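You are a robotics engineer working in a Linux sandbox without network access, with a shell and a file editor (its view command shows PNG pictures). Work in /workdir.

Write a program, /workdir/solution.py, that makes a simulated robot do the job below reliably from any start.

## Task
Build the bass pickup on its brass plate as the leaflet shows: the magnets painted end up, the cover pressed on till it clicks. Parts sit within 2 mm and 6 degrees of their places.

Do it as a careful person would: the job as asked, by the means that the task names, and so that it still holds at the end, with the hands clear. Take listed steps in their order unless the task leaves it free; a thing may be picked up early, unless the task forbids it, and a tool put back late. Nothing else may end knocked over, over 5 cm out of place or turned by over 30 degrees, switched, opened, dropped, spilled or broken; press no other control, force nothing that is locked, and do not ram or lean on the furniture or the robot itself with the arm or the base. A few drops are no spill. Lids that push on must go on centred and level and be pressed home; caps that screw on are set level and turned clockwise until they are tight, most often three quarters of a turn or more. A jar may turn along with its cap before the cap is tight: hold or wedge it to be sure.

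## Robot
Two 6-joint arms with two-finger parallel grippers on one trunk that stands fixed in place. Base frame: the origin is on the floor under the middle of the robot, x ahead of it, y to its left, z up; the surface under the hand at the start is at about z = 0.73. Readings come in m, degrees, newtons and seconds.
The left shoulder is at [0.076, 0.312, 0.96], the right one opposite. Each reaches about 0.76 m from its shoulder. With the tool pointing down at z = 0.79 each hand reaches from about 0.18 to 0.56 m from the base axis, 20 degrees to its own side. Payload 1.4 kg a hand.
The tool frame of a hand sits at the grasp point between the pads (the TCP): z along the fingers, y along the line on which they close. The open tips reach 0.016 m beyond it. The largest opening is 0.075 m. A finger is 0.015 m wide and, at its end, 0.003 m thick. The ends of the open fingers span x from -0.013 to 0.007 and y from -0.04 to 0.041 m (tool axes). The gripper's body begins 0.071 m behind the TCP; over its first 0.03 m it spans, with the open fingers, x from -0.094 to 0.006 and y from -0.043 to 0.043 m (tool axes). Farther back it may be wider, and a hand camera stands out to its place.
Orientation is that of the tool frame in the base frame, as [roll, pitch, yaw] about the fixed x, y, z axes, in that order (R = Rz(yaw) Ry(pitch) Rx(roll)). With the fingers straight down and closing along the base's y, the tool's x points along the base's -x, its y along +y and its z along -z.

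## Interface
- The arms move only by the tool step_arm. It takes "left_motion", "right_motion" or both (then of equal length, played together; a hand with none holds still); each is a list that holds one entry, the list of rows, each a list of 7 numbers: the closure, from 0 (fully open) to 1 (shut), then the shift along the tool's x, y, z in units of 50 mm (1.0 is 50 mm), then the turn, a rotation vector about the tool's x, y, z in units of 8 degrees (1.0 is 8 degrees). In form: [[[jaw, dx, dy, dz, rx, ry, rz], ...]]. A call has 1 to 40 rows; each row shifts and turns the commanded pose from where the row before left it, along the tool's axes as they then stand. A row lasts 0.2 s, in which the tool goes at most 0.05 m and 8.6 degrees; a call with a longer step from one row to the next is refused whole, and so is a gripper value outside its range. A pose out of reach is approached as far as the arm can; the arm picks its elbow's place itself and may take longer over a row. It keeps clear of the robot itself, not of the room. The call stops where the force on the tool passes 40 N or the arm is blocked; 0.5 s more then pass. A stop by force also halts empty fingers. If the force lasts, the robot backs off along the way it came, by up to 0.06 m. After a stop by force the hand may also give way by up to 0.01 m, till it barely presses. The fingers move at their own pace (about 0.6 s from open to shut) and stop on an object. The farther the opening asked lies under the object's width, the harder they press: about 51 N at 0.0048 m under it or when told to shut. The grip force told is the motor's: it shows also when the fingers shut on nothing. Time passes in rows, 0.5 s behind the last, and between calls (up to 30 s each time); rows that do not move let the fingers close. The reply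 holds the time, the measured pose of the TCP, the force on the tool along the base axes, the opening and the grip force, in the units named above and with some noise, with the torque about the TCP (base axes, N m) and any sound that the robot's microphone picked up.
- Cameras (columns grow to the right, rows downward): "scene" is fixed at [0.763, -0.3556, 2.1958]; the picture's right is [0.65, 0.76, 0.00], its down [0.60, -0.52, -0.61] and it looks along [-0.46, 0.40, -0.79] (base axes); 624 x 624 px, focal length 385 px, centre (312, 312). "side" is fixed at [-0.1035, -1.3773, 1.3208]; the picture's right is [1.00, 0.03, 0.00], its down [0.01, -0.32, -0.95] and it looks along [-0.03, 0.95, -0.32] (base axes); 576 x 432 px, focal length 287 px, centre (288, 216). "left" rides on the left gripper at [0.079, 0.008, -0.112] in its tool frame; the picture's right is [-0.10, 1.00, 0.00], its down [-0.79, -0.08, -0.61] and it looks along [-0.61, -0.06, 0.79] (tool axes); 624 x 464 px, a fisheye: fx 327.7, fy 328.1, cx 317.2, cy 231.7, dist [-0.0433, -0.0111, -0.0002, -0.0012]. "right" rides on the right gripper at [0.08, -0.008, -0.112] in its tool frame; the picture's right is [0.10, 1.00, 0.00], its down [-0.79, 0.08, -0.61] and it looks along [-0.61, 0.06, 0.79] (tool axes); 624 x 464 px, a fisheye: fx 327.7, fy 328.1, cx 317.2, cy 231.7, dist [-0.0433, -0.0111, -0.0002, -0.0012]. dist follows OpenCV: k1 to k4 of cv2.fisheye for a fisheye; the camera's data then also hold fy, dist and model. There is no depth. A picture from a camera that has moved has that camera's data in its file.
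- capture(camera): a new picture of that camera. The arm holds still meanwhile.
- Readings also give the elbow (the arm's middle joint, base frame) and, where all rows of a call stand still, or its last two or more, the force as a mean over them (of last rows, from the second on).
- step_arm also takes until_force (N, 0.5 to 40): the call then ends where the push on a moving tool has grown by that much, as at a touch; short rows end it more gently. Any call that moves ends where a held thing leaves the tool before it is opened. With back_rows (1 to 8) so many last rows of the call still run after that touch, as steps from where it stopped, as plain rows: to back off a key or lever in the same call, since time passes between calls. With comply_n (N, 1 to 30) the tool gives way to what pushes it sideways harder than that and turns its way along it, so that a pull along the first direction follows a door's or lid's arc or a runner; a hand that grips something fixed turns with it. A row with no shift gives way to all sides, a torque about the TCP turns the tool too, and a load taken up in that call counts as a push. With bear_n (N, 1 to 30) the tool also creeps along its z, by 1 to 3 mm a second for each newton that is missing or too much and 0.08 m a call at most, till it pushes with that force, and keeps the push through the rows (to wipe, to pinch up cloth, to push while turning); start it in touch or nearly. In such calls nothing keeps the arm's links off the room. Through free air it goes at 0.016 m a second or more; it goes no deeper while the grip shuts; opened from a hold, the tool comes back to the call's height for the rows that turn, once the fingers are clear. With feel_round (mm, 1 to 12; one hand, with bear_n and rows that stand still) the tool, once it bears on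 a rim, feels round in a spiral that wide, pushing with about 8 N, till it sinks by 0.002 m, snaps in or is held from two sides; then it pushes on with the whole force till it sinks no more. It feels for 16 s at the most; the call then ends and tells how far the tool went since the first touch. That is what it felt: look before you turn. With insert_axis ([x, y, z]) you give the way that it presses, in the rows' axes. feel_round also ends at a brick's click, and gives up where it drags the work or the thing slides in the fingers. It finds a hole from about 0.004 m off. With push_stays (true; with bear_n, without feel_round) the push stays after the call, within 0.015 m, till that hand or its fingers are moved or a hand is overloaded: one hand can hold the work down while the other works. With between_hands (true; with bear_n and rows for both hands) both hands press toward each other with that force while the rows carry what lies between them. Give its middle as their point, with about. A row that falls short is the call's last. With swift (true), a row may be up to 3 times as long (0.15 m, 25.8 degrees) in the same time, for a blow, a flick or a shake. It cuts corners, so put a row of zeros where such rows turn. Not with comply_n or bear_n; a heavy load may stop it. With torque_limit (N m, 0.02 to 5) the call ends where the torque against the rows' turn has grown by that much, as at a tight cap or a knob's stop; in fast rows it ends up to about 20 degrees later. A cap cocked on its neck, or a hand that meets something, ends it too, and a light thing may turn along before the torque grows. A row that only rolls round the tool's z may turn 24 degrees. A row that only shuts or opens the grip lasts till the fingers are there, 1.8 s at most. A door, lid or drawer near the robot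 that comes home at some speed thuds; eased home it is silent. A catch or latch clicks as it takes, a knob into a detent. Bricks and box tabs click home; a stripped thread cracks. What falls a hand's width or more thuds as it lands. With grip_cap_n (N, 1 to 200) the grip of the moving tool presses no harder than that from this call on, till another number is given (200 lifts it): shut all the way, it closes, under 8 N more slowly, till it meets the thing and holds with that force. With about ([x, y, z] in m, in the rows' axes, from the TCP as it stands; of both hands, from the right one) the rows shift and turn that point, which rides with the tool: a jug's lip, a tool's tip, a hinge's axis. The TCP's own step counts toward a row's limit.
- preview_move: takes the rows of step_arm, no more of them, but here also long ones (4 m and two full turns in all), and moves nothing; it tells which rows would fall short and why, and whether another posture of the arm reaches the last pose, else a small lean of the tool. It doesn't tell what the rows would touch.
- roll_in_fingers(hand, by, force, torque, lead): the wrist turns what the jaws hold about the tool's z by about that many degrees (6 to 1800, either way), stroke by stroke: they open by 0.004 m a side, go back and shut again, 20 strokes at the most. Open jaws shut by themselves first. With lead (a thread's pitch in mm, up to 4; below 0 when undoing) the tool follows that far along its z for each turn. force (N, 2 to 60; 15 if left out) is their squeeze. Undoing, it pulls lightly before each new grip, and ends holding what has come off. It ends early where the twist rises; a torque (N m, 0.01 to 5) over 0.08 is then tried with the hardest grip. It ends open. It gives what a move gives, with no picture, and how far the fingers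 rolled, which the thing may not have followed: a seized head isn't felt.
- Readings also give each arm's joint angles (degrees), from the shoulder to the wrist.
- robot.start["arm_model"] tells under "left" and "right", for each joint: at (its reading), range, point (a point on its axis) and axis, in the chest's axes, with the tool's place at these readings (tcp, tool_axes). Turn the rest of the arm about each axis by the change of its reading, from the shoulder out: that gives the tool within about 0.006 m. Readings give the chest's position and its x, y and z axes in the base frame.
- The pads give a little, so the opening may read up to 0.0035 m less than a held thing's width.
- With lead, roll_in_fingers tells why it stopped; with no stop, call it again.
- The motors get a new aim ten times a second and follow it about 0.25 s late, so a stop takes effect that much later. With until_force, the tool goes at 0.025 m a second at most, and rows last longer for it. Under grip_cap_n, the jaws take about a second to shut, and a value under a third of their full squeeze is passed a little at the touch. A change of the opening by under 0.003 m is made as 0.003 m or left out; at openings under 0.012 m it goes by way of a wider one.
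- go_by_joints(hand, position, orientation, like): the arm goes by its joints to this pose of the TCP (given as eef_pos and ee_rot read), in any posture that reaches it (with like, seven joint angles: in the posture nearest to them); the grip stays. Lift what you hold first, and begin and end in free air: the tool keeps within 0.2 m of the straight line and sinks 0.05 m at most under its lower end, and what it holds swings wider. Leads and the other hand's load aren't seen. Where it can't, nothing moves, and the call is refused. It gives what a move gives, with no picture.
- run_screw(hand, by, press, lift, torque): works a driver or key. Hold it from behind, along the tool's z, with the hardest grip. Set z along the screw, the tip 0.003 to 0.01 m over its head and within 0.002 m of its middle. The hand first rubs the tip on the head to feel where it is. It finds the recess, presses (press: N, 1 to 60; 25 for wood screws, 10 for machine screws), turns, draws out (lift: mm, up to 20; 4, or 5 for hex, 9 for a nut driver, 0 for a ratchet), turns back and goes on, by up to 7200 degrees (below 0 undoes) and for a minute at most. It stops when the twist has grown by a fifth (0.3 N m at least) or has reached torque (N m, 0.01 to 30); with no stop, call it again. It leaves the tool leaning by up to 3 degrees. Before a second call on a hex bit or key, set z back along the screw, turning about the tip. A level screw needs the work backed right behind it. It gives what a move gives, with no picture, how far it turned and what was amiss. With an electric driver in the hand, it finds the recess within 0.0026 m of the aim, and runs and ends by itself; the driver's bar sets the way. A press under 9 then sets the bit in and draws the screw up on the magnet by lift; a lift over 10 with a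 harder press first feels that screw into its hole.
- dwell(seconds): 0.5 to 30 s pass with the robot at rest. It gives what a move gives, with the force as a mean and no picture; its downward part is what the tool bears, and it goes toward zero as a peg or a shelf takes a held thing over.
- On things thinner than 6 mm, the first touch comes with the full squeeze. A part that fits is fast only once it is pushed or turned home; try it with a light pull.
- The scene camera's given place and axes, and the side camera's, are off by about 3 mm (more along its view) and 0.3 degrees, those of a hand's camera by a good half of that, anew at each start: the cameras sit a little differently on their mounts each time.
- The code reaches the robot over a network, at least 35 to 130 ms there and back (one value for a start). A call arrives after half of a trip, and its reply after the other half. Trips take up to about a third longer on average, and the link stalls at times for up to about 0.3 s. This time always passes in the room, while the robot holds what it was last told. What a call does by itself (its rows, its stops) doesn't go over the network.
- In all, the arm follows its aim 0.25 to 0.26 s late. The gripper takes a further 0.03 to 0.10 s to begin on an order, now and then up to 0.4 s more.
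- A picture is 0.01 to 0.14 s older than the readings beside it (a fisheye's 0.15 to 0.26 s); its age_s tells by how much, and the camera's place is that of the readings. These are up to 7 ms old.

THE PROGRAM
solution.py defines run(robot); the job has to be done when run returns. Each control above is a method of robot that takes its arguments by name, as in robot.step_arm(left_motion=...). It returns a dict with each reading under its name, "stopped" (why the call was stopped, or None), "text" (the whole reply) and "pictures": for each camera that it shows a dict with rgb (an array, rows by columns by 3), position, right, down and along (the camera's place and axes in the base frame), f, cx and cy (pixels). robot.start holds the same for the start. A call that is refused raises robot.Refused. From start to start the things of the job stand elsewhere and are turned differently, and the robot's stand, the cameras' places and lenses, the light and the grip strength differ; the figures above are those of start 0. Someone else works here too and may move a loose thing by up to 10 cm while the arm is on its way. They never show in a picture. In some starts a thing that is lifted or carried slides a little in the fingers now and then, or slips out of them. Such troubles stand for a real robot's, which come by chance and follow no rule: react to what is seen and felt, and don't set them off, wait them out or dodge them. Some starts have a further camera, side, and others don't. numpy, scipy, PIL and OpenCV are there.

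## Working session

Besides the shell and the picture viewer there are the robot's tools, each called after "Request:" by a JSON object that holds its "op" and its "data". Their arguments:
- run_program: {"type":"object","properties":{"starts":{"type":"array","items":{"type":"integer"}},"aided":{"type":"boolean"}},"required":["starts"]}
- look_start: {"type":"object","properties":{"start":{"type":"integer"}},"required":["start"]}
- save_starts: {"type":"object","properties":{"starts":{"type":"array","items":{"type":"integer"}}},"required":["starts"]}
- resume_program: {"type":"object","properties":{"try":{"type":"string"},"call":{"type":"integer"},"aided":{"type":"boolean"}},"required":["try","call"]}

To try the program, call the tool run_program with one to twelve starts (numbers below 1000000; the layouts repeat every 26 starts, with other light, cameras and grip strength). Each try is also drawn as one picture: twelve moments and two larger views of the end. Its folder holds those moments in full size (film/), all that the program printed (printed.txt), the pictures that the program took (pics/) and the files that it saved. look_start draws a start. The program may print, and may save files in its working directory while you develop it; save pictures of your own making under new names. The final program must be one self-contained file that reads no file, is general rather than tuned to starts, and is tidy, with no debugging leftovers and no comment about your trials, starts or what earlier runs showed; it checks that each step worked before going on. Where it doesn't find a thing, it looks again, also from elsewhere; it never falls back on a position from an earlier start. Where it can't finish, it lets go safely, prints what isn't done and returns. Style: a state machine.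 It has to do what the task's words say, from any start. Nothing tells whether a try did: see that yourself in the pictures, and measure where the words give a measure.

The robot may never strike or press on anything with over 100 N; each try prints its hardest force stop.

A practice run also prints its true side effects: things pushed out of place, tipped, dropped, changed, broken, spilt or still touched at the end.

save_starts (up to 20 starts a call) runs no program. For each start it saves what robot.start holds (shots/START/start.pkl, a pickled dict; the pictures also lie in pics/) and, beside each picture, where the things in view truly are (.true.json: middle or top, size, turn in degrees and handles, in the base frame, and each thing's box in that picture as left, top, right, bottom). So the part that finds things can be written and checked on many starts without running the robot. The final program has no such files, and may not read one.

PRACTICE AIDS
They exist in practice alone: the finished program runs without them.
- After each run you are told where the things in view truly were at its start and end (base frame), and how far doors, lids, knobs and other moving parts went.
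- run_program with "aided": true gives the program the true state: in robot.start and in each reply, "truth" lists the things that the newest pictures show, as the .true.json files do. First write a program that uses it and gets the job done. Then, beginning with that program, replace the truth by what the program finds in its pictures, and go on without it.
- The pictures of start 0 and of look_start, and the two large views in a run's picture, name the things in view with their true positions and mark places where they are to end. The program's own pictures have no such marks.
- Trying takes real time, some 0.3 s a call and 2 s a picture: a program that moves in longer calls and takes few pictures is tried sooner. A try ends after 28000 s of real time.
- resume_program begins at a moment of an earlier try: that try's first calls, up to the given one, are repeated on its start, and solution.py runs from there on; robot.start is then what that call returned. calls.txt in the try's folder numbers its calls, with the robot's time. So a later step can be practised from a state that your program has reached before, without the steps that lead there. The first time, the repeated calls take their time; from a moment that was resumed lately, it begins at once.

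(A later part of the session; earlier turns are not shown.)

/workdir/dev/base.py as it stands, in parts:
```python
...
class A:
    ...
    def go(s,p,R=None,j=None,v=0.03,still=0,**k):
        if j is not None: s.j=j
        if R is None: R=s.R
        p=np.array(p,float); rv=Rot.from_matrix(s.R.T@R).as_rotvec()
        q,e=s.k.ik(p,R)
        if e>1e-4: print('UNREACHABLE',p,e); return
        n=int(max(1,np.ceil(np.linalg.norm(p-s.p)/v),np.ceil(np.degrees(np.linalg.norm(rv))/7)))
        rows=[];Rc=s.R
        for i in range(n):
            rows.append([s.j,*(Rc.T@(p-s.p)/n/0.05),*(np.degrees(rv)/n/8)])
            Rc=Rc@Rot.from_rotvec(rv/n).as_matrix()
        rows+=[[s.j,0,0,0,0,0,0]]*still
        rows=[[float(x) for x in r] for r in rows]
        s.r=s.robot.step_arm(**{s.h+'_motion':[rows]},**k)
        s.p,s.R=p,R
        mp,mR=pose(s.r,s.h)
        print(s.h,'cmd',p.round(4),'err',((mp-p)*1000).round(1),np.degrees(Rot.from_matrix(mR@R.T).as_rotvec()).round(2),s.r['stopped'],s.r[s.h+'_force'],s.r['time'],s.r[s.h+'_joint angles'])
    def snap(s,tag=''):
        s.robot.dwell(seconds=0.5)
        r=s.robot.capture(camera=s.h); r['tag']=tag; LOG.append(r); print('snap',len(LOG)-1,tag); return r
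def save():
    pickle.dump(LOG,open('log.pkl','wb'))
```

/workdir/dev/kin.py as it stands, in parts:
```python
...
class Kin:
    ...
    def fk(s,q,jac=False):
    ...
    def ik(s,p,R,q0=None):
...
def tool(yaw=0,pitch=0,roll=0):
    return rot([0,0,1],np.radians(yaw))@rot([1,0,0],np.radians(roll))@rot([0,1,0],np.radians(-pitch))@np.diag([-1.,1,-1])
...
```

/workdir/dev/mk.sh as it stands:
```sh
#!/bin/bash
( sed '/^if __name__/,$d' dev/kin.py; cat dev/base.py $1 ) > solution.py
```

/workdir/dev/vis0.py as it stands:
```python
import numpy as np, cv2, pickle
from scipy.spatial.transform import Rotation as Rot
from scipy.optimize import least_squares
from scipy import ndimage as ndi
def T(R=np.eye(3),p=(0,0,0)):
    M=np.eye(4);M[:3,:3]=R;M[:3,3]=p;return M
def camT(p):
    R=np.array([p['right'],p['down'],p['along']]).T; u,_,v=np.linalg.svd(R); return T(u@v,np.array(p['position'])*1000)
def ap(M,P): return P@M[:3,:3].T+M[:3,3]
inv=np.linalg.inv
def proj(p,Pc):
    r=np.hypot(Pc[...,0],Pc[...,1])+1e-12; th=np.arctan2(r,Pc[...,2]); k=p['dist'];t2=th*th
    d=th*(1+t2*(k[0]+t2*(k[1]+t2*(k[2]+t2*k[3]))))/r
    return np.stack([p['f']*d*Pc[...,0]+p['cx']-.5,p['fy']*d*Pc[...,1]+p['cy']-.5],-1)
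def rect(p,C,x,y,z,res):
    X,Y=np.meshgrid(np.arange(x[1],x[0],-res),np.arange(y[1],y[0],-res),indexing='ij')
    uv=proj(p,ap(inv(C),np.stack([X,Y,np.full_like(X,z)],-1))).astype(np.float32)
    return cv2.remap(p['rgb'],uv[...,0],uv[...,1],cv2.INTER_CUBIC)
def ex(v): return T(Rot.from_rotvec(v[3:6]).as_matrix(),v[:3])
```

View /workdir/pics/a.png

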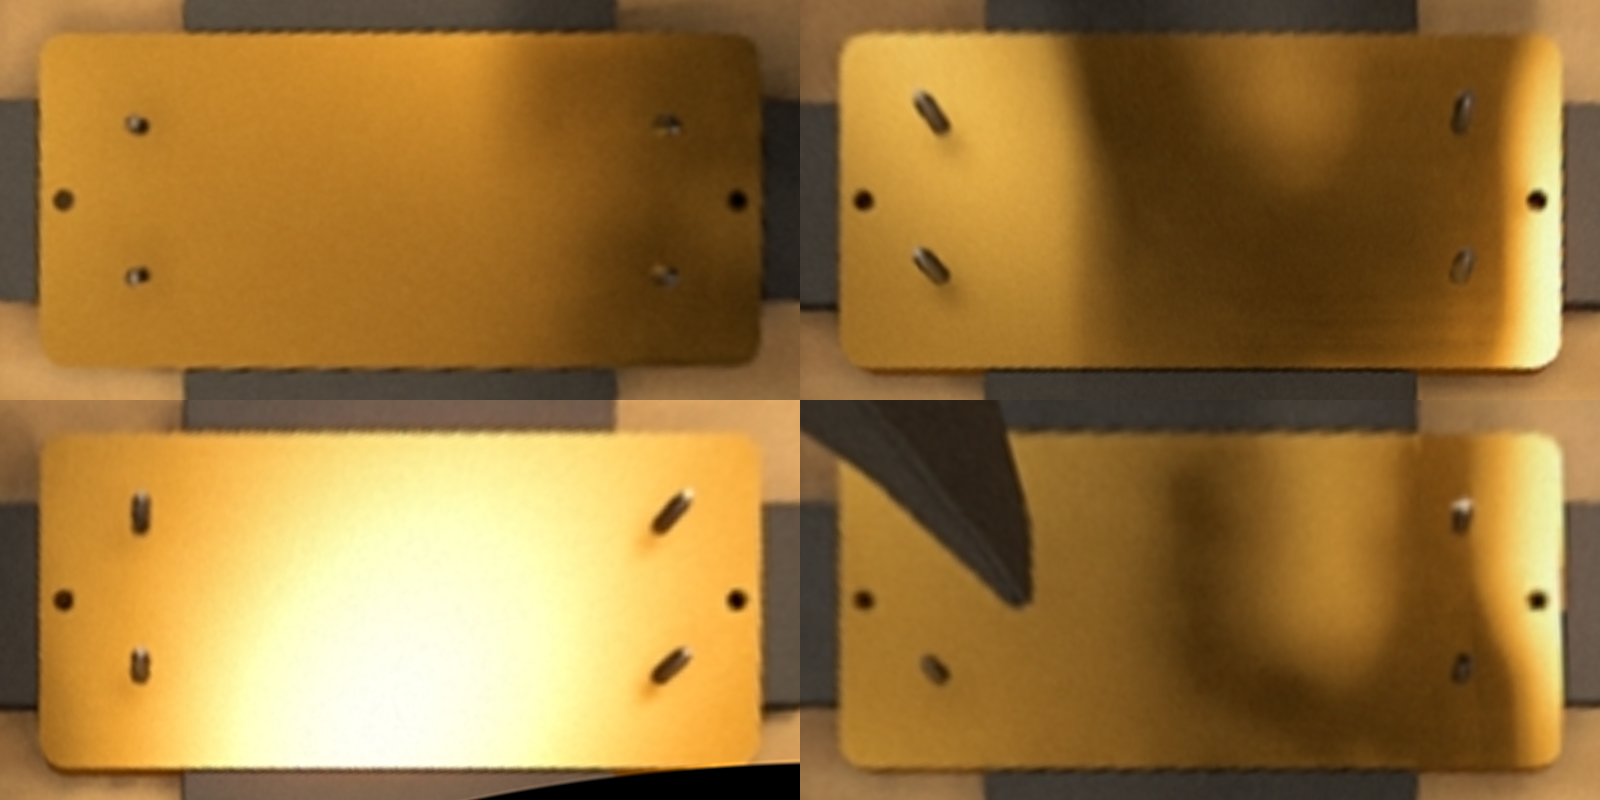

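```bash
cd /workdir; cat > dev/t3.py <<'E'
from vis0 import *
from kin import *
np.set_printoptions(precision=2,suppress=True,linewidth=170)
log=pickle.load(open('runs/005_start9/log.pkl','rb'));Ms,g=pickle.load(open('dev/Ms3.pkl','rb'))
st=pickle.load(open('shots/9/start.pkl','rb'));k=Kin(st,'right');B=T(p=(500,-100,739))
rows=[]
for i in [0,1,2,3,4,5,6,7,8,9,11,12,13,14]:
    r=log[i];p=r['pictures']['right'];C0=camT(p);C=B@inv(Ms[i])
    W=T(Rot.from_euler('xyz',r['right_ee_rot'],degrees=True).as_matrix(),np.array(r['right_eef_pos'])*1000)
    X=inv(W)@C0
    if i<2: print(X[:3].round(4).tolist())
    q=np.radians(r['right_joint angles'])[[0,1,3,4,5,6]];pp,RR,J=k.fk(q,True)
    Wt=C@inv(X);e=np.r_[(Wt[:3,3]-W[:3,3])/1000,Rot.from_matrix(Wt[:3,:3]@W[:3,:3].T).as_rotvec()]
    q2,_=k.ik(pp+e[:3],Rot.from_rotvec(e[3:]).as_matrix()@RR,q)
    print(i,'fk err',(pp*1000-W[:3,3]).round(1),'tcp err',(e[:3]*1000).round(1),'q',np.degrees(q).round(0),'dq',np.degrees(q2-q))
E
python3 dev/t3.py
```

```text
Traceback (most recent call last):
  File "/workdir/dev/t3.py", line 9, in <module>
    W=T(Rot.from_euler('xyz',r['right_ee_rot'],degrees=True).as_matrix(),np.array(r['right_eef_pos'])*1000)
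                             ~^^^^^^^^^^^^^^^^
KeyError: 'right_ee_rot'
```

```bash
cd /workdir; python3 - <<'E'
import pickle,re,numpy as np
log=pickle.load(open('runs/005_start9/log.pkl','rb'));print({k:(v if k!='pictures' else 0) for k,v in log[0].items()})
E
cat > dev/t3.py <<'E'
from vis0 import *
from kin import *
np.set_printoptions(precision=2,suppress=True,linewidth=170)
log=pickle.load(open('runs/005_start9/log.pkl','rb'));Ms,g=pickle.load(open('dev/Ms3.pkl','rb'))
st=pickle.load(open('shots/9/start.pkl','rb'));k=Kin(st,'right');B=T(p=(500,-100,739))
def W_(r,h): return T(Rot.from_euler('xyz',r[h+'_ee_rot'],degrees=True).as_matrix(),np.array(r[h+'_eef_pos'])*1000)
for h in ('left','right'):
  Xs=[]
  for s in range(28):
    d=pickle.load(open(f'shots/{s}/start.pkl','rb'));X=inv(W_(d,h))@camT(d['pictures'][h]);Xs.append(np.r_[X[:3,3],np.degrees(Rot.from_matrix(X[:3,:3]).as_rotvec()),d['pictures'][h]['f'],d['pictures'][h]['cx'],d['pictures'][h]['cy'],d['pictures'][h]['dist'][0]*100])
  print(h,np.mean(Xs,0),np.std(Xs,0))
X=inv(W_(st,'right'))@camT(st['pictures']['right'])
for i in [0,1,2,3,4,5,6,7,8,9,11,12,13,14]:
    r=log[i];p=r['pictures']['right'];C0=camT(p);C=B@inv(Ms[i])
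    W=C0@inv(X);Wt=C@inv(X)
    q,_=k.ik(W[:3,3]/1000,W[:3,:3]);q2,_=k.ik(Wt[:3,3]/1000,Wt[:3,:3],q)
    print(i,'tcp err',(Wt[:3,3]-W[:3,3]).round(1),'q',np.degrees(q).round(0),'dq',np.degrees(q2-q))
E
python3 dev/t3.py
```

```text
{'stopped': None, 'text': 'taken', 'taken': '', 'truth': [{'name': 'wound coil', 'centre': [0.586, -0.285, 0.746], 'size': [0.086, 0.021, 0.014], 'yaw': -61.0, 'tilt': 0, 'foot_top_z': [0.739, 0.753]}, {'name': 'wound coil', 'centre': [0.51, -0.235, 0.746], 'size': [0.086, 0.021, 0.014], 'yaw': -95.0, 'tilt': 0, 'foot_top_z': [0.739, 0.753]}, {'name': 'blue pole magnet', 'centre': [0.524, 0.047, 0.748], 'size': [0.01, 0.01, 0.018], 'yaw': -90.0, 'tilt': 0, 'foot_top_z': [0.739, 0.757]}, {'name': 'red pole magnet', 'centre': [0.524, 0.079, 0.749], 'size': [0.01, 0.01, 0.02], 'yaw': -90.0, 'tilt': 0, 'foot_top_z': [0.739, 0.759]}, {'name': 'red pole magnet', 'centre': [0.476, 0.015, 0.749], 'size': [0.01, 0.01, 0.02], 'yaw': -90.0, 'tilt': 0, 'foot_top_z': [0.739, 0.759]}, {'name': 'blue pole magnet', 'centre': [0.476, 0.079, 0.748], 'size': [0.01, 0.01, 0.018], 'yaw': -90.0, 'tilt': 0, 'foot_top_z': [0.739, 0.757]}, {'name': 'blue pole magnet', 'centre': [0.524, 0.015, 0.748], 'size': [0.01, 0.01, 0.018], 'yaw': -90.0, 'tilt': 0, 'foot_top_z': [0.739, 0.757]}, {'name': 'red pole magnet', 'centre': [0.524, -0.017, 0.749], 'size': [0.01, 0.01, 0.02], 'yaw': -90.0, 'tilt': 0, 'foot_top_z': [0.739, 0.759]}, {'name': 'red pole magnet', 'centre': [0.476, 0.047, 0.749], 'size': [0.01, 0.01, 0.02], 'yaw': -90.0, 'tilt': 0, 'foot_top_z': [0.739, 0.759]}, {'name': 'blue pole magnet', 'centre': [0.476, -0.017, 0.748], 'size': [0.01, 0.01, 0.018], 'yaw': -90.0, 'tilt': 0, 'foot_top_z': [0.739, 0.757]}, {'name': 'black pickup cover', 'centre': [0.448, -0.235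, 0.747], 'size': [0.091, 0.049, 0.016], 'yaw': -87.0, 'tilt': 0, 'foot_top_z': [0.739, 0.755]}, {'name': 'brass pickup plate', 'centre': [0.5, -0.1, 0.743], 'size': [0.108, 0.05, 0.008], 'yaw': -90.0, 'tilt': 0, 'foot_top_z': [0.739, 0.747]}, {'name': 'pickup kit board', 'centre': [0.5, -0.1, 0.738], 'size': [0.42, 0.19, 0.016], 'yaw': -90.0, 'tilt': 0, 'foot_top_z': [0.73, 0.746]}, {'name': 'pickup leaflet', 'centre': [0.783, -0.081, 0.863], 'size': [0.42, 0.193, 0.265], 'yaw': -98.0, 'tilt': 0, 'foot_top_z': [0.73, 0.995]}, {'name': 'yellow band t-shirt', 'centre': [0.605, 0.364, 0.765], 'corners': [[0.705, 0.335, 0.736], [0.668, 0.466, 0.737], [0.52, 0.402, 0.74], [0.537, 0.255, 0.734]], 'top_z': 0.858, 'own_corners': [[0.6, 0.283, 0.732], [0.582, 0.359, 0.731], [0.703, 0.38, 0.731], [0.532, 0.303, 0.733]], 'lies_open': 0.17, 'neck': [0.658, 0.456, 0.732]}], 'pictures': 0, 'tag': ''}
left [  78.97    7.5  -112.19  -28.42  -31.37   91.77  327.7   317.2   231.7    -4.33] [0.95 1.28 0.2  0.06 0.07 0.04 0.   0.   0.   0.  ]
right [  78.92   -7.59 -112.17  -30.55  -27.73   81.09  327.7   317.2   231.7    -4.33] [0.65 0.9  0.21 0.07 0.06 0.04 0.   0.   0.   0.  ]
0 tcp err [ 2.6 -8.4 -3.7] q [20. 38. 76. 66. 90. 20.] dq [-0.24  6.08 -8.43  7.79  1.97 -1.98]
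1 tcp err [  2.6 -11.3  -5. ] q [24. 56. 58. 65. 90. 24.] dq [ -0.52   7.84 -12.83  10.49   1.98  -2.26]
2 tcp err [ -2.1  -1.6 -12.8] q [ 13.  48.  80.  48.  70. 103.] dq [ 0.4   5.74 -8.73  8.81  1.87 -1.75]
3 tcp err [ -1.7  -0.7 -11.2] q [  9.  52.  84.  41.  70. 100.] dq [ 0.5   5.4  -8.76  9.08  1.83 -1.58]
4 tcp err [ -1.3   0.  -10.8] q [ 6. 52. 84. 42. 70. 96.] dq [ 0.57  5.39 -8.66  8.81  1.79 -1.4 ]
5 tcp err [-2.  -7.3 -7. ] q [ 18.  54.  72.  56.  99. 108.] dq [-0.24  5.9  -9.58  9.06  1.6  -2.1 ]
6 tcp err [  2.4 -11.4 -12.7] q [ 24.  54.  74.  29. 100.  22.] dq [ -0.56   6.63 -10.74   9.99   1.6   -2.46]
7 tcp err [ -4.9 -11.1  -5.1] q [22. 70. 40. 69. 90. 22.] dq [ -0.14  14.3  -26.71  18.01   2.01  -2.11]
8 tcp err [ -0.7  -8.3 -13.1] q [ 21.  61.  62.  53.  71. 102.] dq [ -0.34   7.12 -12.08  10.97   1.93  -2.28]
9 tcp err [  4.5 -15.1 -14.7] q [34. 59. 61. 36. 96. 13.] dq [ -0.91   7.83 -12.95  11.21   1.48  -2.81]
11 tcp err [-0.2  6.5 -7. ] q [-9. 44. 99. 41. 70. 81.] dq [ 1.6   4.43 -6.7   7.14  1.66 -0.36]
12 tcp err [  1.4  -4.9 -11.9] q [  9.  36. 105.  15.  94.   8.] dq [ 0.18  5.36 -7.58  8.02  1.75 -1.75]
13 tcp err [-3.3  1.9 -9. ] q [ 9. 43. 94. 13. 94.  8.] dq [ 1.2   5.34 -9.78 11.78  2.59 -0.5 ]
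14 tcp err [  2.1   2.8 -16.1] q [ -1.  54.  75.  17.  78. -17.] dq [  0.99   6.07 -10.04   9.1    2.04  -1.28]
```

```bash
cd /workdir; cat > dev/t4.py <<'E'
from vis0 import *
from PIL import Image,ImageDraw
S=[pickle.load(open(f'shots/{s}/start.pkl','rb')) for s in range(28)]
c=Image.new('RGB',(1680,1000))
for r,h in enumerate(('right','left')):
  for k,s in enumerate([0,1,2,3,4,5,6]):
    m=Image.fromarray(S[s]['pictures'][h]['rgb']).rotate(180)
    c.paste(m.crop((190,245,250,305)).resize((240,240),Image.BICUBIC),(k*240,r*500)); c.paste(m.crop((360,245,420,305)).resize((240,240),Image.BICUBIC),(k*240,r*500+245))
c.save('pics/a.png')
log=pickle.load(open('runs/005_start9/log.pkl','rb'))
a=Image.fromarray(log[16]['pictures']['left']['rgb']).rotate(180).point(lambda v:int(255*(v/255)**.5)).crop((70,180,330,400)).resize((1040,880),Image.BICUBIC)
b=Image.fromarray(log[19]['pictures']['right']['rgb']).rotate(180).point(lambda v:int(255*(v/255)**.6)).crop((170,60,470,300)).resize((750,600),Image.BICUBIC)
c=Image.new('RGB',(1790,880));c.paste(a,(0,0));c.paste(b,(1040,0));c.save('pics/b.png')
E
python3 dev/t4.py
```

```text
(no output)
```

View /workdir/pics/a.png

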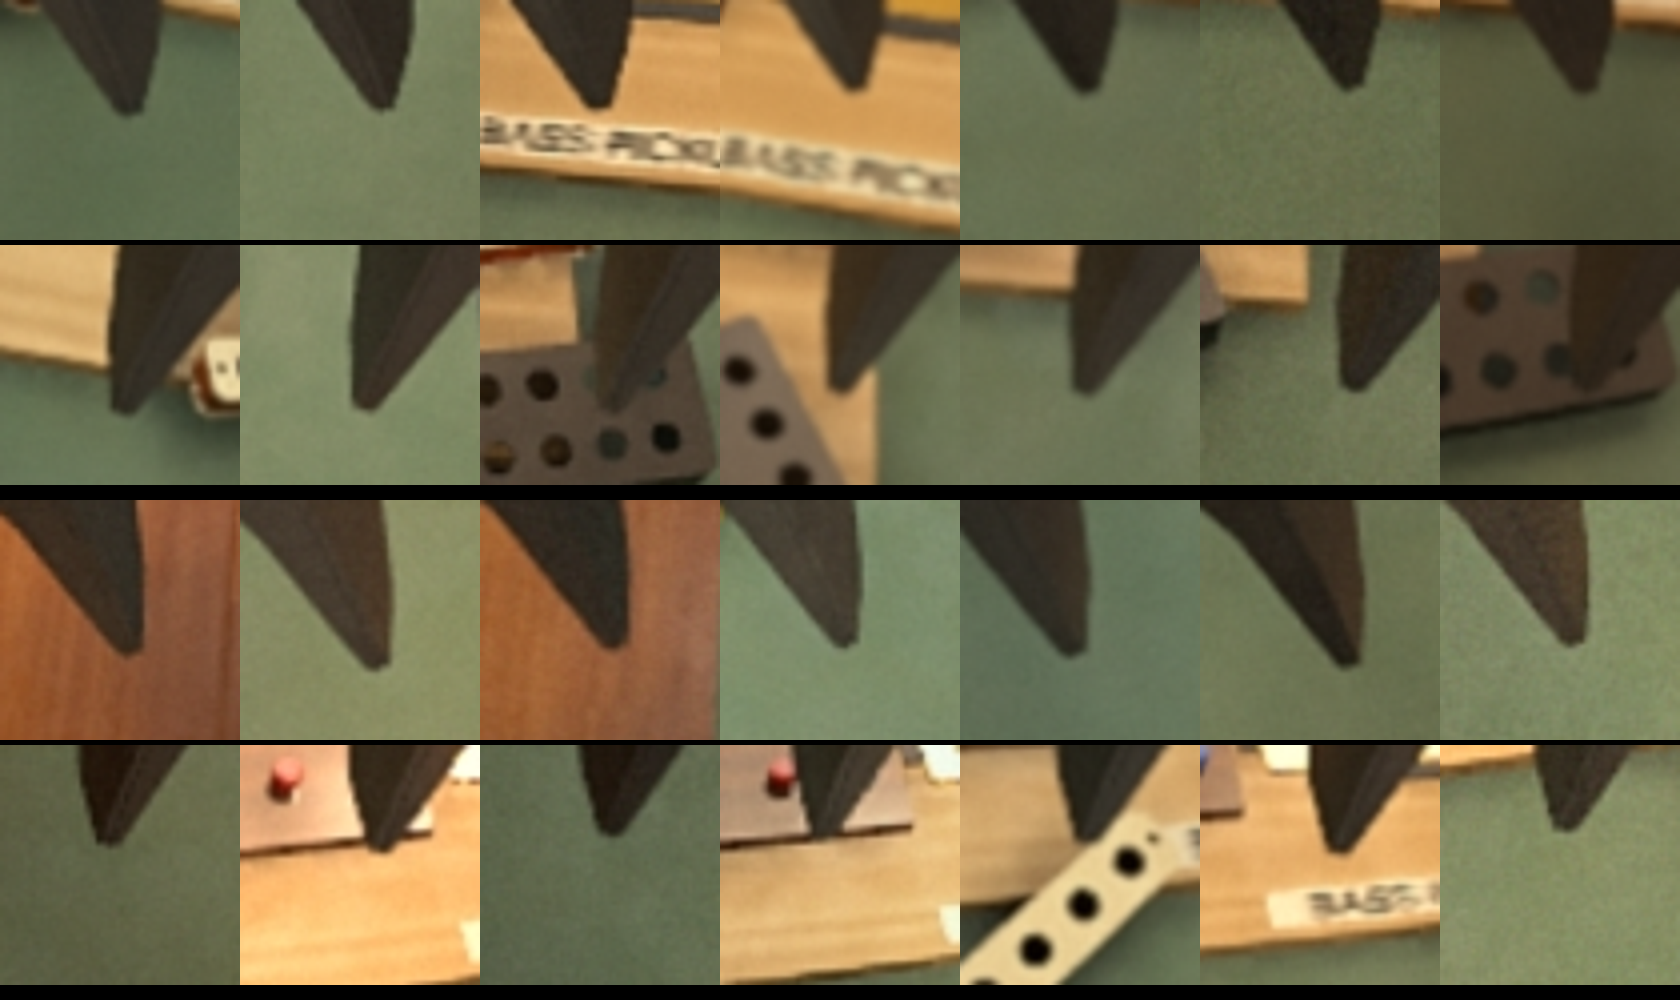

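View /workdir/pics/b.png

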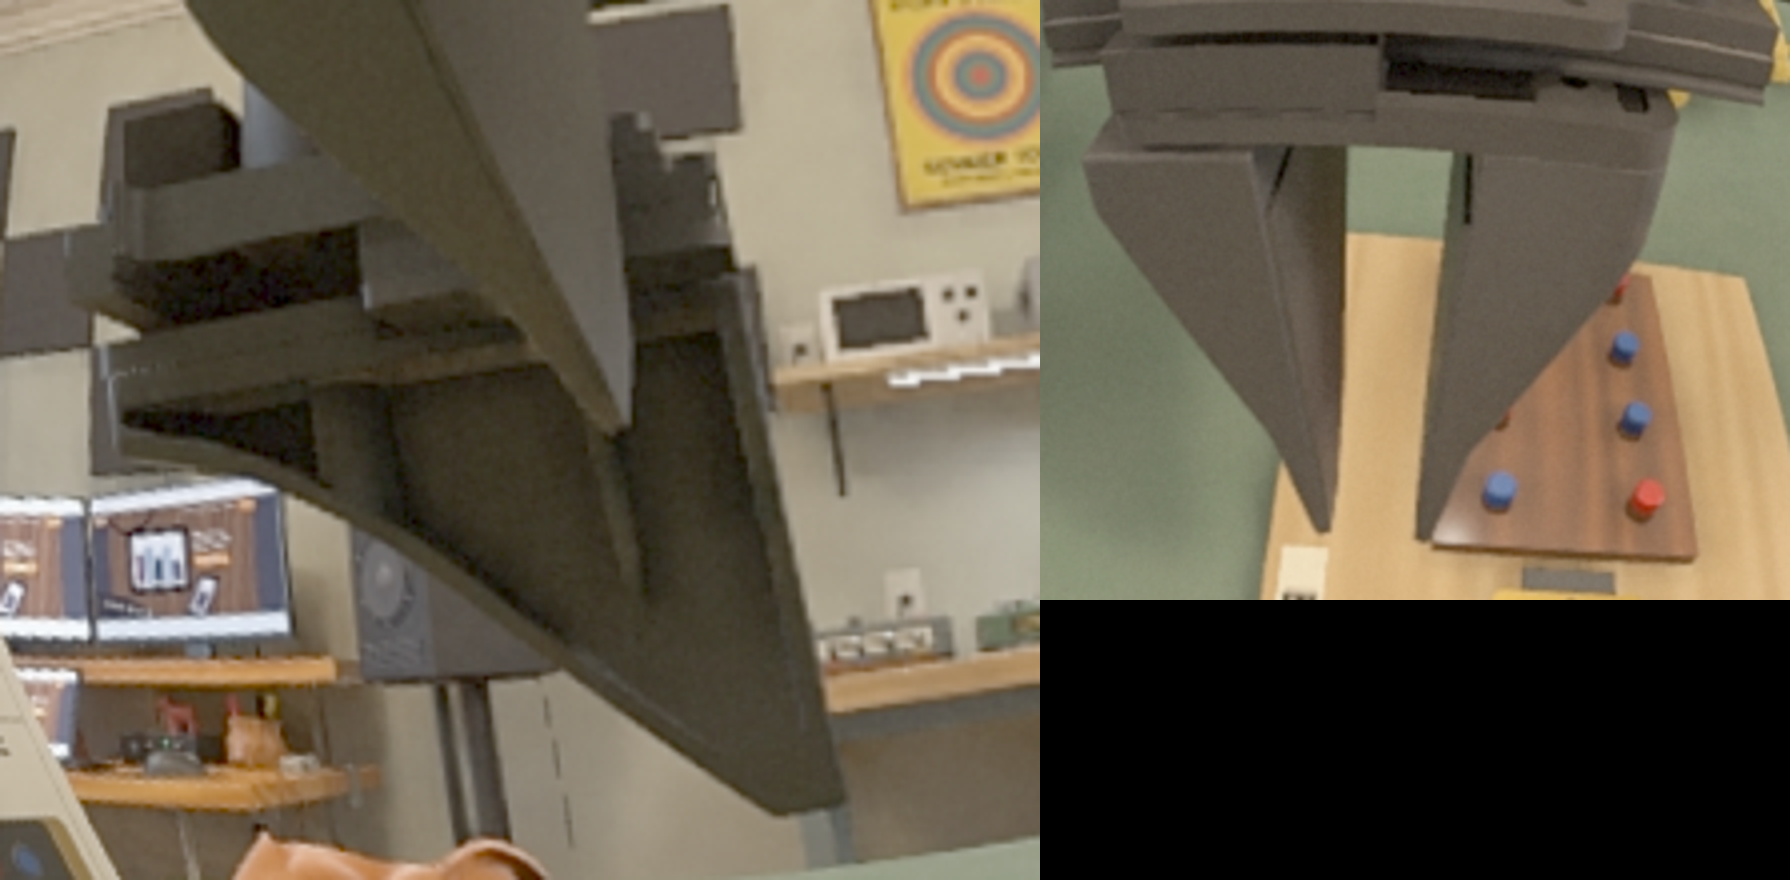

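```bash
cd /workdir; sed -i "s/        s.robot.dwell(seconds=0.5)/        d=s.robot.dwell(seconds=0.5)/; s/r\['tag'\]=tag;/r['tag']=tag; r['read']=d; r.pop('truth',0);/; s/        print(s.h,'cmd'/        s.err=(mp-p)*1000; TR.append((s.h,p,R,mp,mR,s.r[s.h+'_joint angles'],s.r[s.h+'_force'],TAG[0]))\n        if TAG[0] is None: print(s.h,'cmd'/; s/^LOG=\[\]/LOG=[];TR=[];TAG=[None]/; s/    pickle.dump(LOG,open('log.pkl','wb'))/    pickle.dump(LOG,open('log.pkl','wb'));pickle.dump(TR,open('tr.pkl','wb'))/" dev/base.py
cat > dev/e3.py <<'E'
def run(robot):
    a=A(robot,'right'); l=A(robot,'left')
    for b,y in ((a,-0.3),(l,0.3)):
        b.go([0.30,y,0.84],tool(0,-20))
        for j in (0,0.35,0.7,0.87,1):
            b.go(b.p,j=j,still=4); b.snap('finger')
    rs=np.random.RandomState(1)
    a.go([0.5,-0.1,0.86],tool(-90,-20))
    c=np.array([0.5,-0.1,0.81])
    for trial in range(5):
        t=c+rs.uniform(-.02,.02,3)*[1,1,.3]
        TAG[0]=('loop',trial); a.go(t); out=[]
        for i in range(10):
            e=(a.p+a.err/1000)-t; out.append((e*1000).round(1).tolist()); a.go(a.p-0.6*e)
        print('loop',out)
        out=[]
        for i in range(5):
            a.go(a.p-[0,0,.0015]); out.append(((a.p+a.err/1000-t)*1000).round(1).tolist())
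        print('desc',out)
    for trial in range(6):
        t=c+rs.uniform(-.02,.02,3)*[1,1,.3]
        TAG[0]=('dither',trial); a.go(t); e0=a.err; out=[]
        for rep in range(2):
            n=14; P=[np.zeros(6)]+[(-1)**i*(1-i/n)*np.array([2.,2,2,.5,.5,.5]) for i in range(n)]+[np.zeros(6)]
            rows=[[1.0,*[float(x) for x in d/[50,50,50,8,8,8]]] for d in np.diff(P,axis=0)]
            robot.step_arm(right_motion=[rows]); a.go(t); out.append(a.err.round(1).tolist())
        print('dither',e0.round(1),out)
    TAG[0]='slow'
    for trial in range(4):
        t=c+rs.uniform(-.02,.02,3)*[1,1,.3]; a.go(t+[0,0,.01]); e0=a.err; a.go(t,v=0.0005); e1=a.err; a.go(t-[0,0,.005],v=0.0005); print('slow',e0.round(1),e1.round(1),a.err.round(1))
    save()
E
dev/mk.sh dev/e3.py
```

```text
(no output)
```

Request:
{"op": "run_program", "data": {"starts": [9,3], "aided": true}}

```text
start 9: the program ran to its end; ended at 193 s after 155 calls; force stops 0; side effects: none; picture: runs/006_start9/film.png
truly, at the start (base frame, m): wound coil middle [0.586, -0.285, 0.746], turned -61.0 degrees; wound coil middle [0.51, -0.235, 0.746], turned -95.0 degrees; blue pole magnet middle [0.524, 0.047, 0.748], turned -90.0 degrees; red pole magnet middle [0.524, 0.079, 0.749], turned -90.0 degrees; red pole magnet middle [0.476, 0.015, 0.749], turned -90.0 degrees; blue pole magnet middle [0.476, 0.079, 0.748], turned -90.0 degrees; red pole magnet middle [0.524, -0.017, 0.749], turned -90.0 degrees; red pole magnet middle [0.476, 0.047, 0.749], turned -90.0 degrees; blue pole magnet middle [0.476, -0.017, 0.748], turned -90.0 degrees; black pickup cover middle [0.448, -0.235, 0.747], turned -87.0 degrees; brass pickup plate middle [0.5, -0.1, 0.743], turned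 -90.0 degrees; pickup kit board middle [0.5, -0.1, 0.738], turned -90.0 degrees; yellow band t-shirt middle [0.605, 0.364, 0.765], its own corners (two of the hem, then the upper outer ends) [[0.6, 0.283, 0.732], [0.582, 0.359, 0.731], [0.703, 0.38, 0.731], [0.532, 0.303, 0.733]], the middle of its top edge [0.658, 0.456, 0.732], 17% lying open
truly, at the end (base frame, m): wound coil middle [0.586, -0.285, 0.746], turned -61.0 degrees; wound coil middle [0.51, -0.235, 0.746], turned -95.0 degrees; blue pole magnet middle [0.524, 0.047, 0.748], turned -90.0 degrees; red pole magnet middle [0.524, 0.079, 0.749], turned -90.0 degrees; red pole magnet middle [0.476, 0.015, 0.749], turned -90.0 degrees; blue pole magnet middle [0.476, 0.079, 0.748], turned -90.0 degrees; blue pole magnet middle [0.524, 0.015, 0.748], turned -90.0 degrees; red pole magnet middle [0.524, -0.017, 0.749], turned -90.0 degrees; red pole magnet middle [0.476, 0.047, 0.749], turned -90.0 degrees; blue pole magnet middle [0.476, -0.017, 0.748], turned -90.0 degrees; black pickup cover middle [0.448, -0.235, 0.747], turned -87.0 degrees; brass pickup plate middle [0.5, -0.1, 0.743], turned -90.0 degrees; pickup kit board middle [0.5, -0.1, 0.738], turned -90.0 degrees; pickup leaflet middle [0.783, -0.081, 0.863], turned -98.0 degrees; yellow band t-shirt middle [0.605, 0.364, 0.765], its own corners (two of the hem, then the upper outer ends) [[0.6, 0.283, 0.732], [0.582, 0.359, 0.731], [0.703, 0.38, 0.731], [0.532, 0.303, 0.733]], the middle of its top edge [0.658, 0.456, 0.732], 17% lying open; red scrap dish middle [0.505, -0.148, 0.39], turned -90.0 degrees
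 63.2, 90.0, 0.1]
snap 7 finger
left cmd [0.3  0.3  0.84] err [-0.2 -0.9  0.7] [-0.  -0.1 -0. ] None [-0.5, -0.2, -0.1] 29.5 [0.2, 29.9, 0.0, 106.9, 63.2, 90.0, 0.1]
snap 8 finger
left cmd [0.3  0.3  0.84] err [-0.2 -0.7  0.7] [-0.  -0.1 -0. ] None [-0.4, 0.5, 0.4] 32.5 [0.1, 29.9, 0.0, 106.9, 63.2, 90.0, 0.1]
snap 9 finger
right cmd [ 0.5  -0.1   0.86] err [ 1.2 -4.9 -0.4] [ 0.   -0.28 -0.1 ] None [-5.6, -0.7, -0.2] 36.8 [12.4, 44.1, 0.0, 76.9, 54.2, 70.5, 103.3]
loop [[3.8, -1.3, 0.9], [-0.7, -1.1, -3.2], [-1.0, -0.1, -1.8], [-1.8, -0.4, -0.8], [0.3, 0.1, 1.7], [0.4, 0.3, 1.3], [0.7, 0.5, 1.2], [-1.0, 0.1, -0.9], [-1.2, -0.1, -0.8], [-0.4, 0.2, 0.6]]
desc [[1.0, -0.3, 0.3], [0.5, 0.4, 0.1], [0.8, 0.9, -0.9], [1.1, 0.7, -2.5], [1.7, 0.8, -2.5]]
loop [[-0.1, -1.2, -4.5], [0.0, 0.7, -0.2], [0.5, 0.0, -0.0], [0.6, -0.5, -0.0], [-0.8, -0.2, 0.3], [-0.8, -0.2, 0.2], [-0.9, -0.1, 0.2], [0.0, -0.1, 0.9], [0.3, 0.1, 0.7], [0.2, 0.3, 0.8]]
desc [[0.1, 0.8, 0.2], [0.4, 0.4, -0.1], [0.6, -0.2, -0.9], [1.6, -1.2, -1.6], [2.1, 0.0, -2.3]]
loop [[0.0, 0.5, -1.7], [-0.3, -0.4, -1.9], [0.0, -0.9, -0.5], [-0.2, 0.1, 0.6], [-0.1, -0.3, 0.6], [-0.1, -0.1, 0.4], [-0.2, -0.1, 0.4], [-0.2, -0.1, 0.4], [-0.2, 0.3, 0.5], [-0.1, -0.0, 0.5]]
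desc [[0.7, 0.4, 0.2], [1.8, 1.0, 0.3], [1.5, 1.3, -0.9], [2.1, 0.6, -2.8], [1.3, 1.4, -3.7]]
loop [[0.8, -0.3, 2.6], [1.1, -0.1, 2.7], [1.0, -0.2, 0.8], [-0.1, 0.4, -0.5], [-1.1, -0.4, -1.6], [-1.1, -0.4, -1.7], [-1.0, 0.2, -0.9], [0.7, 1.3, 0.1], [1.0, 0.7, 0.7], [0.8, 0.2, 0.2]]
desc [[-1.3, -0.5, -2.4], [-1.1, -1.0, -2.9], [-1.2, -0.6, -3.5], [-0.2, -0.3, -3.8], [-0.1, -0.9, -4.7]]
loop [[-1.6, -1.2, -3.1], [-0.5, -0.6, -1.5], [0.4, -0.6, -0.6], [-0.1, 1.0, -0.2], [0.3, 0.4, 0.6], [0.3, 0.4, 0.5], [0.4, 0.1, 0.4], [0.1, 0.5, 0.5], [0.0, 0.5, 0.3], [0.0, 0.5, 0.3]]
desc [[-1.2, 0.3, -1.4], [-0.6, -0.5, -1.7], [-0.7, -0.3, -2.5], [-0.3, 0.1, -3.0], [0.2, -0.6, -3.2]]
dither [ 1.4 -1.4  2. ] [[1.0, 0.8, 0.9], [-0.1, 1.4, -0.2]]
dither [-2.5  2.3 -1.8] [[-0.4, 0.9, -0.7], [-0.1, 0.4, 0.5]]
dither [0.3 0.5 1.8] [[0.4, 0.3, -0.4], [-0.1, -0.0, -0.8]]
dither [0.8 0.5 3.9] [[0.2, 0.3, -0.5], [-0.8, 0.9, -1.3]]
dither [-1.2  0.3 -1.4] [[-0.1, 0.3, 0.7], [0.2, 0.2, 0.5]]
dither [0.8 0.5 2.8] [[0.9, 0.3, -0.2], [-1.1, 0.5, -1.6]]
slow [-0.8  1.7  2.2] [-0.4  1.3  3.5] [ 0.9 -0.1  4.5]
slow [ 0.3 -2.1  3.5] [ 1.5 -2.5  5.6] [ 1.  -2.6  5.6]
slow [-2.  -4.  -2.8] [-0.3 -3.5  4.9] [ 0.7 -3.4  6.8]
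slow [-1.5 -2.4 -0. ] [-0.6 -4.1  6.3] [ 0.3 -4.6  7.2]

start 3: the program ran to its end; ended at 187 s after 155 calls; force stops 0; side effects: none; picture: runs/006_start3/film.png
truly, at the start (base frame, m): wound coil middle [0.604, -0.034, 0.744], turned -42.0 degrees; wound coil middle [0.517, -0.292, 0.746], turned 84.0 degrees; blue pole magnet middle [0.524, 0.047, 0.748], turned -90.0 degrees; red pole magnet middle [0.524, 0.079, 0.749], turned -90.0 degrees; red pole magnet middle [0.476, 0.015, 0.749], turned -90.0 degrees; blue pole magnet middle [0.476, 0.079, 0.748], turned -90.0 degrees; red pole magnet middle [0.476, 0.047, 0.749], turned -90.0 degrees; blue pole magnet middle [0.476, -0.017, 0.748], turned -90.0 degrees; black pickup cover middle [0.417, -0.268, 0.747], turned 28.0 degrees; brass pickup plate middle [0.5, -0.1, 0.743], turned -90.0 degrees; pickup kit board middle [0.5, -0.1, 0.738], turned -90.0 degrees; white order box left side middle [0.411, -0.232, 0.536], turned to 0.0 degrees (shut 90.0, open 0.0)
truly, at the end (base frame, m): wound coil middle [0.604, -0.034, 0.744], turned -42.0 degrees; wound coil middle [0.517, -0.292, 0.746], turned 84.0 degrees; blue pole magnet middle [0.524, 0.047, 0.748], turned -90.0 degrees; red pole magnet middle [0.524, 0.079, 0.749], turned -90.0 degrees; red pole magnet middle [0.476, 0.015, 0.749], turned -90.0 degrees; blue pole magnet middle [0.476, 0.079, 0.748], turned -90.0 degrees; blue pole magnet middle [0.524, 0.015, 0.748], turned -90.0 degrees; red pole magnet middle [0.524, -0.017, 0.749], turned -90.0 degrees; red pole magnet middle [0.476, 0.047, 0.749], turned -90.0 degrees; blue pole magnet middle [0.476, -0.017, 0.748], turned -90.0 degrees; black pickup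 cover middle [0.417, -0.268, 0.747], turned 28.0 degrees; brass pickup plate middle [0.5, -0.1, 0.743], turned -90.0 degrees; pickup kit board middle [0.5, -0.1, 0.738], turned -90.0 degrees; pickup leaflet middle [0.784, -0.115, 0.863], turned -94.0 degrees; white order box left side middle [0.411, -0.232, 0.536], turned to 0.0 degrees (shut 90.0, open 0.0); yellow band t-shirt middle [0.605, 0.364, 0.765], its own corners (two of the hem, then the upper outer ends) [[0.6, 0.283, 0.732], [0.582, 0.359, 0.731], [0.703, 0.38, 0.731], [0.532, 0.303, 0.733]], the middle of its top edge [0.658, 0.456, 0.732], 17% lying open
truly, parts that move: white order box left side turns from 90 (shut) to 0 (open) degrees: 0 at the start, 0 to 0 on the way, 0 at the end
, 90.0, 0.0]
snap 7 finger
left cmd [0.3  0.3  0.84] err [-0.3  0.7 -0.3] [-0.   0.   0.1] None [1.4, -0.2, -0.5] 28.7 [-0.1, 30.0, 0.0, 106.9, 63.1, 90.0, 0.0]
snap 8 finger
left cmd [0.3  0.3  0.84] err [-0.3  0.7 -0.3] [-0.   0.   0.1] None [0.1, -0.4, 0.4] 31.6 [-0.1, 30.0, 0.0, 106.9, 63.1, 90.0, 0.0]
snap 9 finger
right cmd [ 0.5  -0.1   0.86] err [ 0.  -1.   1.8] [ 0.2  -0.19 -0.07] None [2.8, -0.2, 0.4] 35.8 [12.9, 44.0, 0.0, 76.7, 54.5, 70.4, 103.7]
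loop [[1.3, -1.7, 2.8], [0.2, 1.0, 1.3], [0.2, 0.2, 0.4], [0.2, 0.2, 0.4], [0.2, 0.2, 0.4], [0.3, -0.1, 0.1], [0.3, -0.1, 0.1], [0.0, -0.4, -0.7], [-0.4, 0.6, -0.8], [-0.3, 0.2, -0.8]]
desc [[-0.8, -0.0, -1.1], [-0.7, 0.2, -1.8], [-0.7, 0.4, -3.5], [-0.1, 0.1, -4.3], [-0.7, 0.1, -6.5]]
loop [[-0.9, -0.3, -3.5], [-1.3, -0.4, -2.6], [0.0, -0.4, 0.2], [0.1, -0.4, 0.3], [0.1, -0.2, 0.4], [-0.1, 0.1, 0.4], [-0.1, 0.1, 0.4], [-0.1, 0.1, 0.4], [0.2, -0.1, 0.4], [0.3, 0.0, 0.7]]
desc [[1.1, 0.5, 0.1], [1.5, 0.7, 0.2], [2.3, 0.9, -0.0], [2.6, 0.7, -0.9], [2.5, 0.1, -3.0]]
loop [[0.2, -1.9, -3.1], [-0.4, -0.2, -1.5], [-0.6, -0.5, -1.6], [-0.7, -0.0, -0.4], [0.4, -0.3, 1.2], [0.3, 0.9, 1.1], [0.3, 0.4, 1.3], [0.0, 0.2, 0.6], [-0.4, 0.5, -0.5], [-0.4, 0.4, -0.4]]
desc [[0.2, -0.0, -0.1], [0.5, 0.1, -0.3], [1.1, 0.1, -0.7], [1.4, 0.2, -1.6], [0.5, -0.0, -3.3]]
loop [[0.1, -0.5, 2.0], [0.5, -0.1, 0.3], [0.1, 0.8, 0.4], [0.2, -0.3, 0.1], [0.2, -0.3, -0.0], [0.2, -0.3, -0.0], [0.1, 0.0, 0.2], [-0.2, 0.2, -0.3], [0.3, -1.5, 0.1], [-0.5, 0.5, -0.4]]
desc [[-0.4, 0.3, -0.6], [-0.1, 0.7, -1.3], [0.3, 0.5, -1.7], [0.4, 0.7, -3.8], [0.6, 1.4, -4.7]]
loop [[-1.1, -1.5, -3.2], [-1.1, -0.4, -1.0], [1.0, -0.0, 0.6], [0.3, 0.6, 0.7], [-0.3, 0.2, -0.6], [-0.3, -0.2, -0.6], [-0.3, -0.2, -0.6], [0.4, -0.4, 0.5], [0.2, 0.2, 0.6], [0.5, -0.0, 0.8]]
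desc [[0.8, 0.8, 0.6], [0.4, 1.3, -0.4], [1.1, 1.1, -0.3], [0.9, 1.0, -1.7], [1.1, 1.4, -2.6]]
dither [ 0.3 -0.2  1.3] [[-0.0, -0.5, 0.3], [-0.3, -0.4, -0.8]]
dither [-0.6  1.2 -1.9] [[-0.1, -0.8, -0.7], [-0.0, -0.4, -0.2]]
dither [-0.4  0.5  1.4] [[-0.3, -0.3, -1.2], [-0.2, -0.2, -0.8]]
dither [ 1.6 -0.7  4.1] [[0.1, -0.7, -0.5], [0.8, -0.4, 0.4]]
dither [ 0.2 -0.1 -1.9] [[0.4, 0.0, -1.0], [1.0, -0.2, 0.4]]
dither [ 1.  -0.7  2.5] [[0.2, -0.1, -0.5], [0.2, 0.1, -0.4]]
slow [ 1.2 -0.4  2.4] [ 1.5 -0.5  3.3] [ 1.4 -1.5  4.3]
slow [ 0.9 -2.6  2.8] [ 1.5 -2.8  4.9] [ 1.5 -2.9  5.5]
slow [-1.1 -4.2 -3.3] [ 0.7 -4.4  4.3] [ 0.6 -4.5  4.8]
slow [-1.3 -3.7 -0. ] [ 1.3 -4.1  6.7] [ 1.3 -5.3  7. ]
```

```bash
cd /workdir; cat > dev/t5.py <<'E'
from vis0 import *
from kin import *
import sys
try:
    import matplotlib
except Exception as e: print('no mpl')
tr=pickle.load(open('runs/006_start9/tr.pkl','rb'));st=pickle.load(open('shots/9/start.pkl','rb'));k=Kin(st,'right')
Q=[];M=[]
for h,p,R,mp,mR,q,f,tag in tr:
    if tag is None: continue
    Q.append(np.degrees(k.ik(p,R)[0]));M.append(np.degrees(k.ik(mp,mR)[0]))
Q=np.array(Q);M=np.array(M);n=len(Q)
im=np.full((6*170,1600,3),255,np.uint8)
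for j in range(6):
    y0=85+170*j
    for g in (-1,-.5,0,.5,1): cv2.line(im,(0,int(y0-g*70)),(1600,int(y0-g*70)),(200,200,200) if g else (0,0,0))
    for i in range(n):
        x=10+i*14;d=np.clip(Q[i,j]-Q[i-1,j],-1.1,1.1);cv2.line(im,(x,y0),(x,int(y0-d*70)),(0,160,0),3)
        d=np.clip(M[i,j]-M[i-1,j],-1.1,1.1);cv2.line(im,(x+4,y0),(x+4,int(y0-d*70)),(255,0,0),3)
        cv2.circle(im,(x+2,int(y0-(M[i,j]-Q[i,j])*70)),3,(0,0,255),-1)
cv2.imwrite('pics/a.png',im)
E
python3 dev/t5.py
```

```text
no mpl
```

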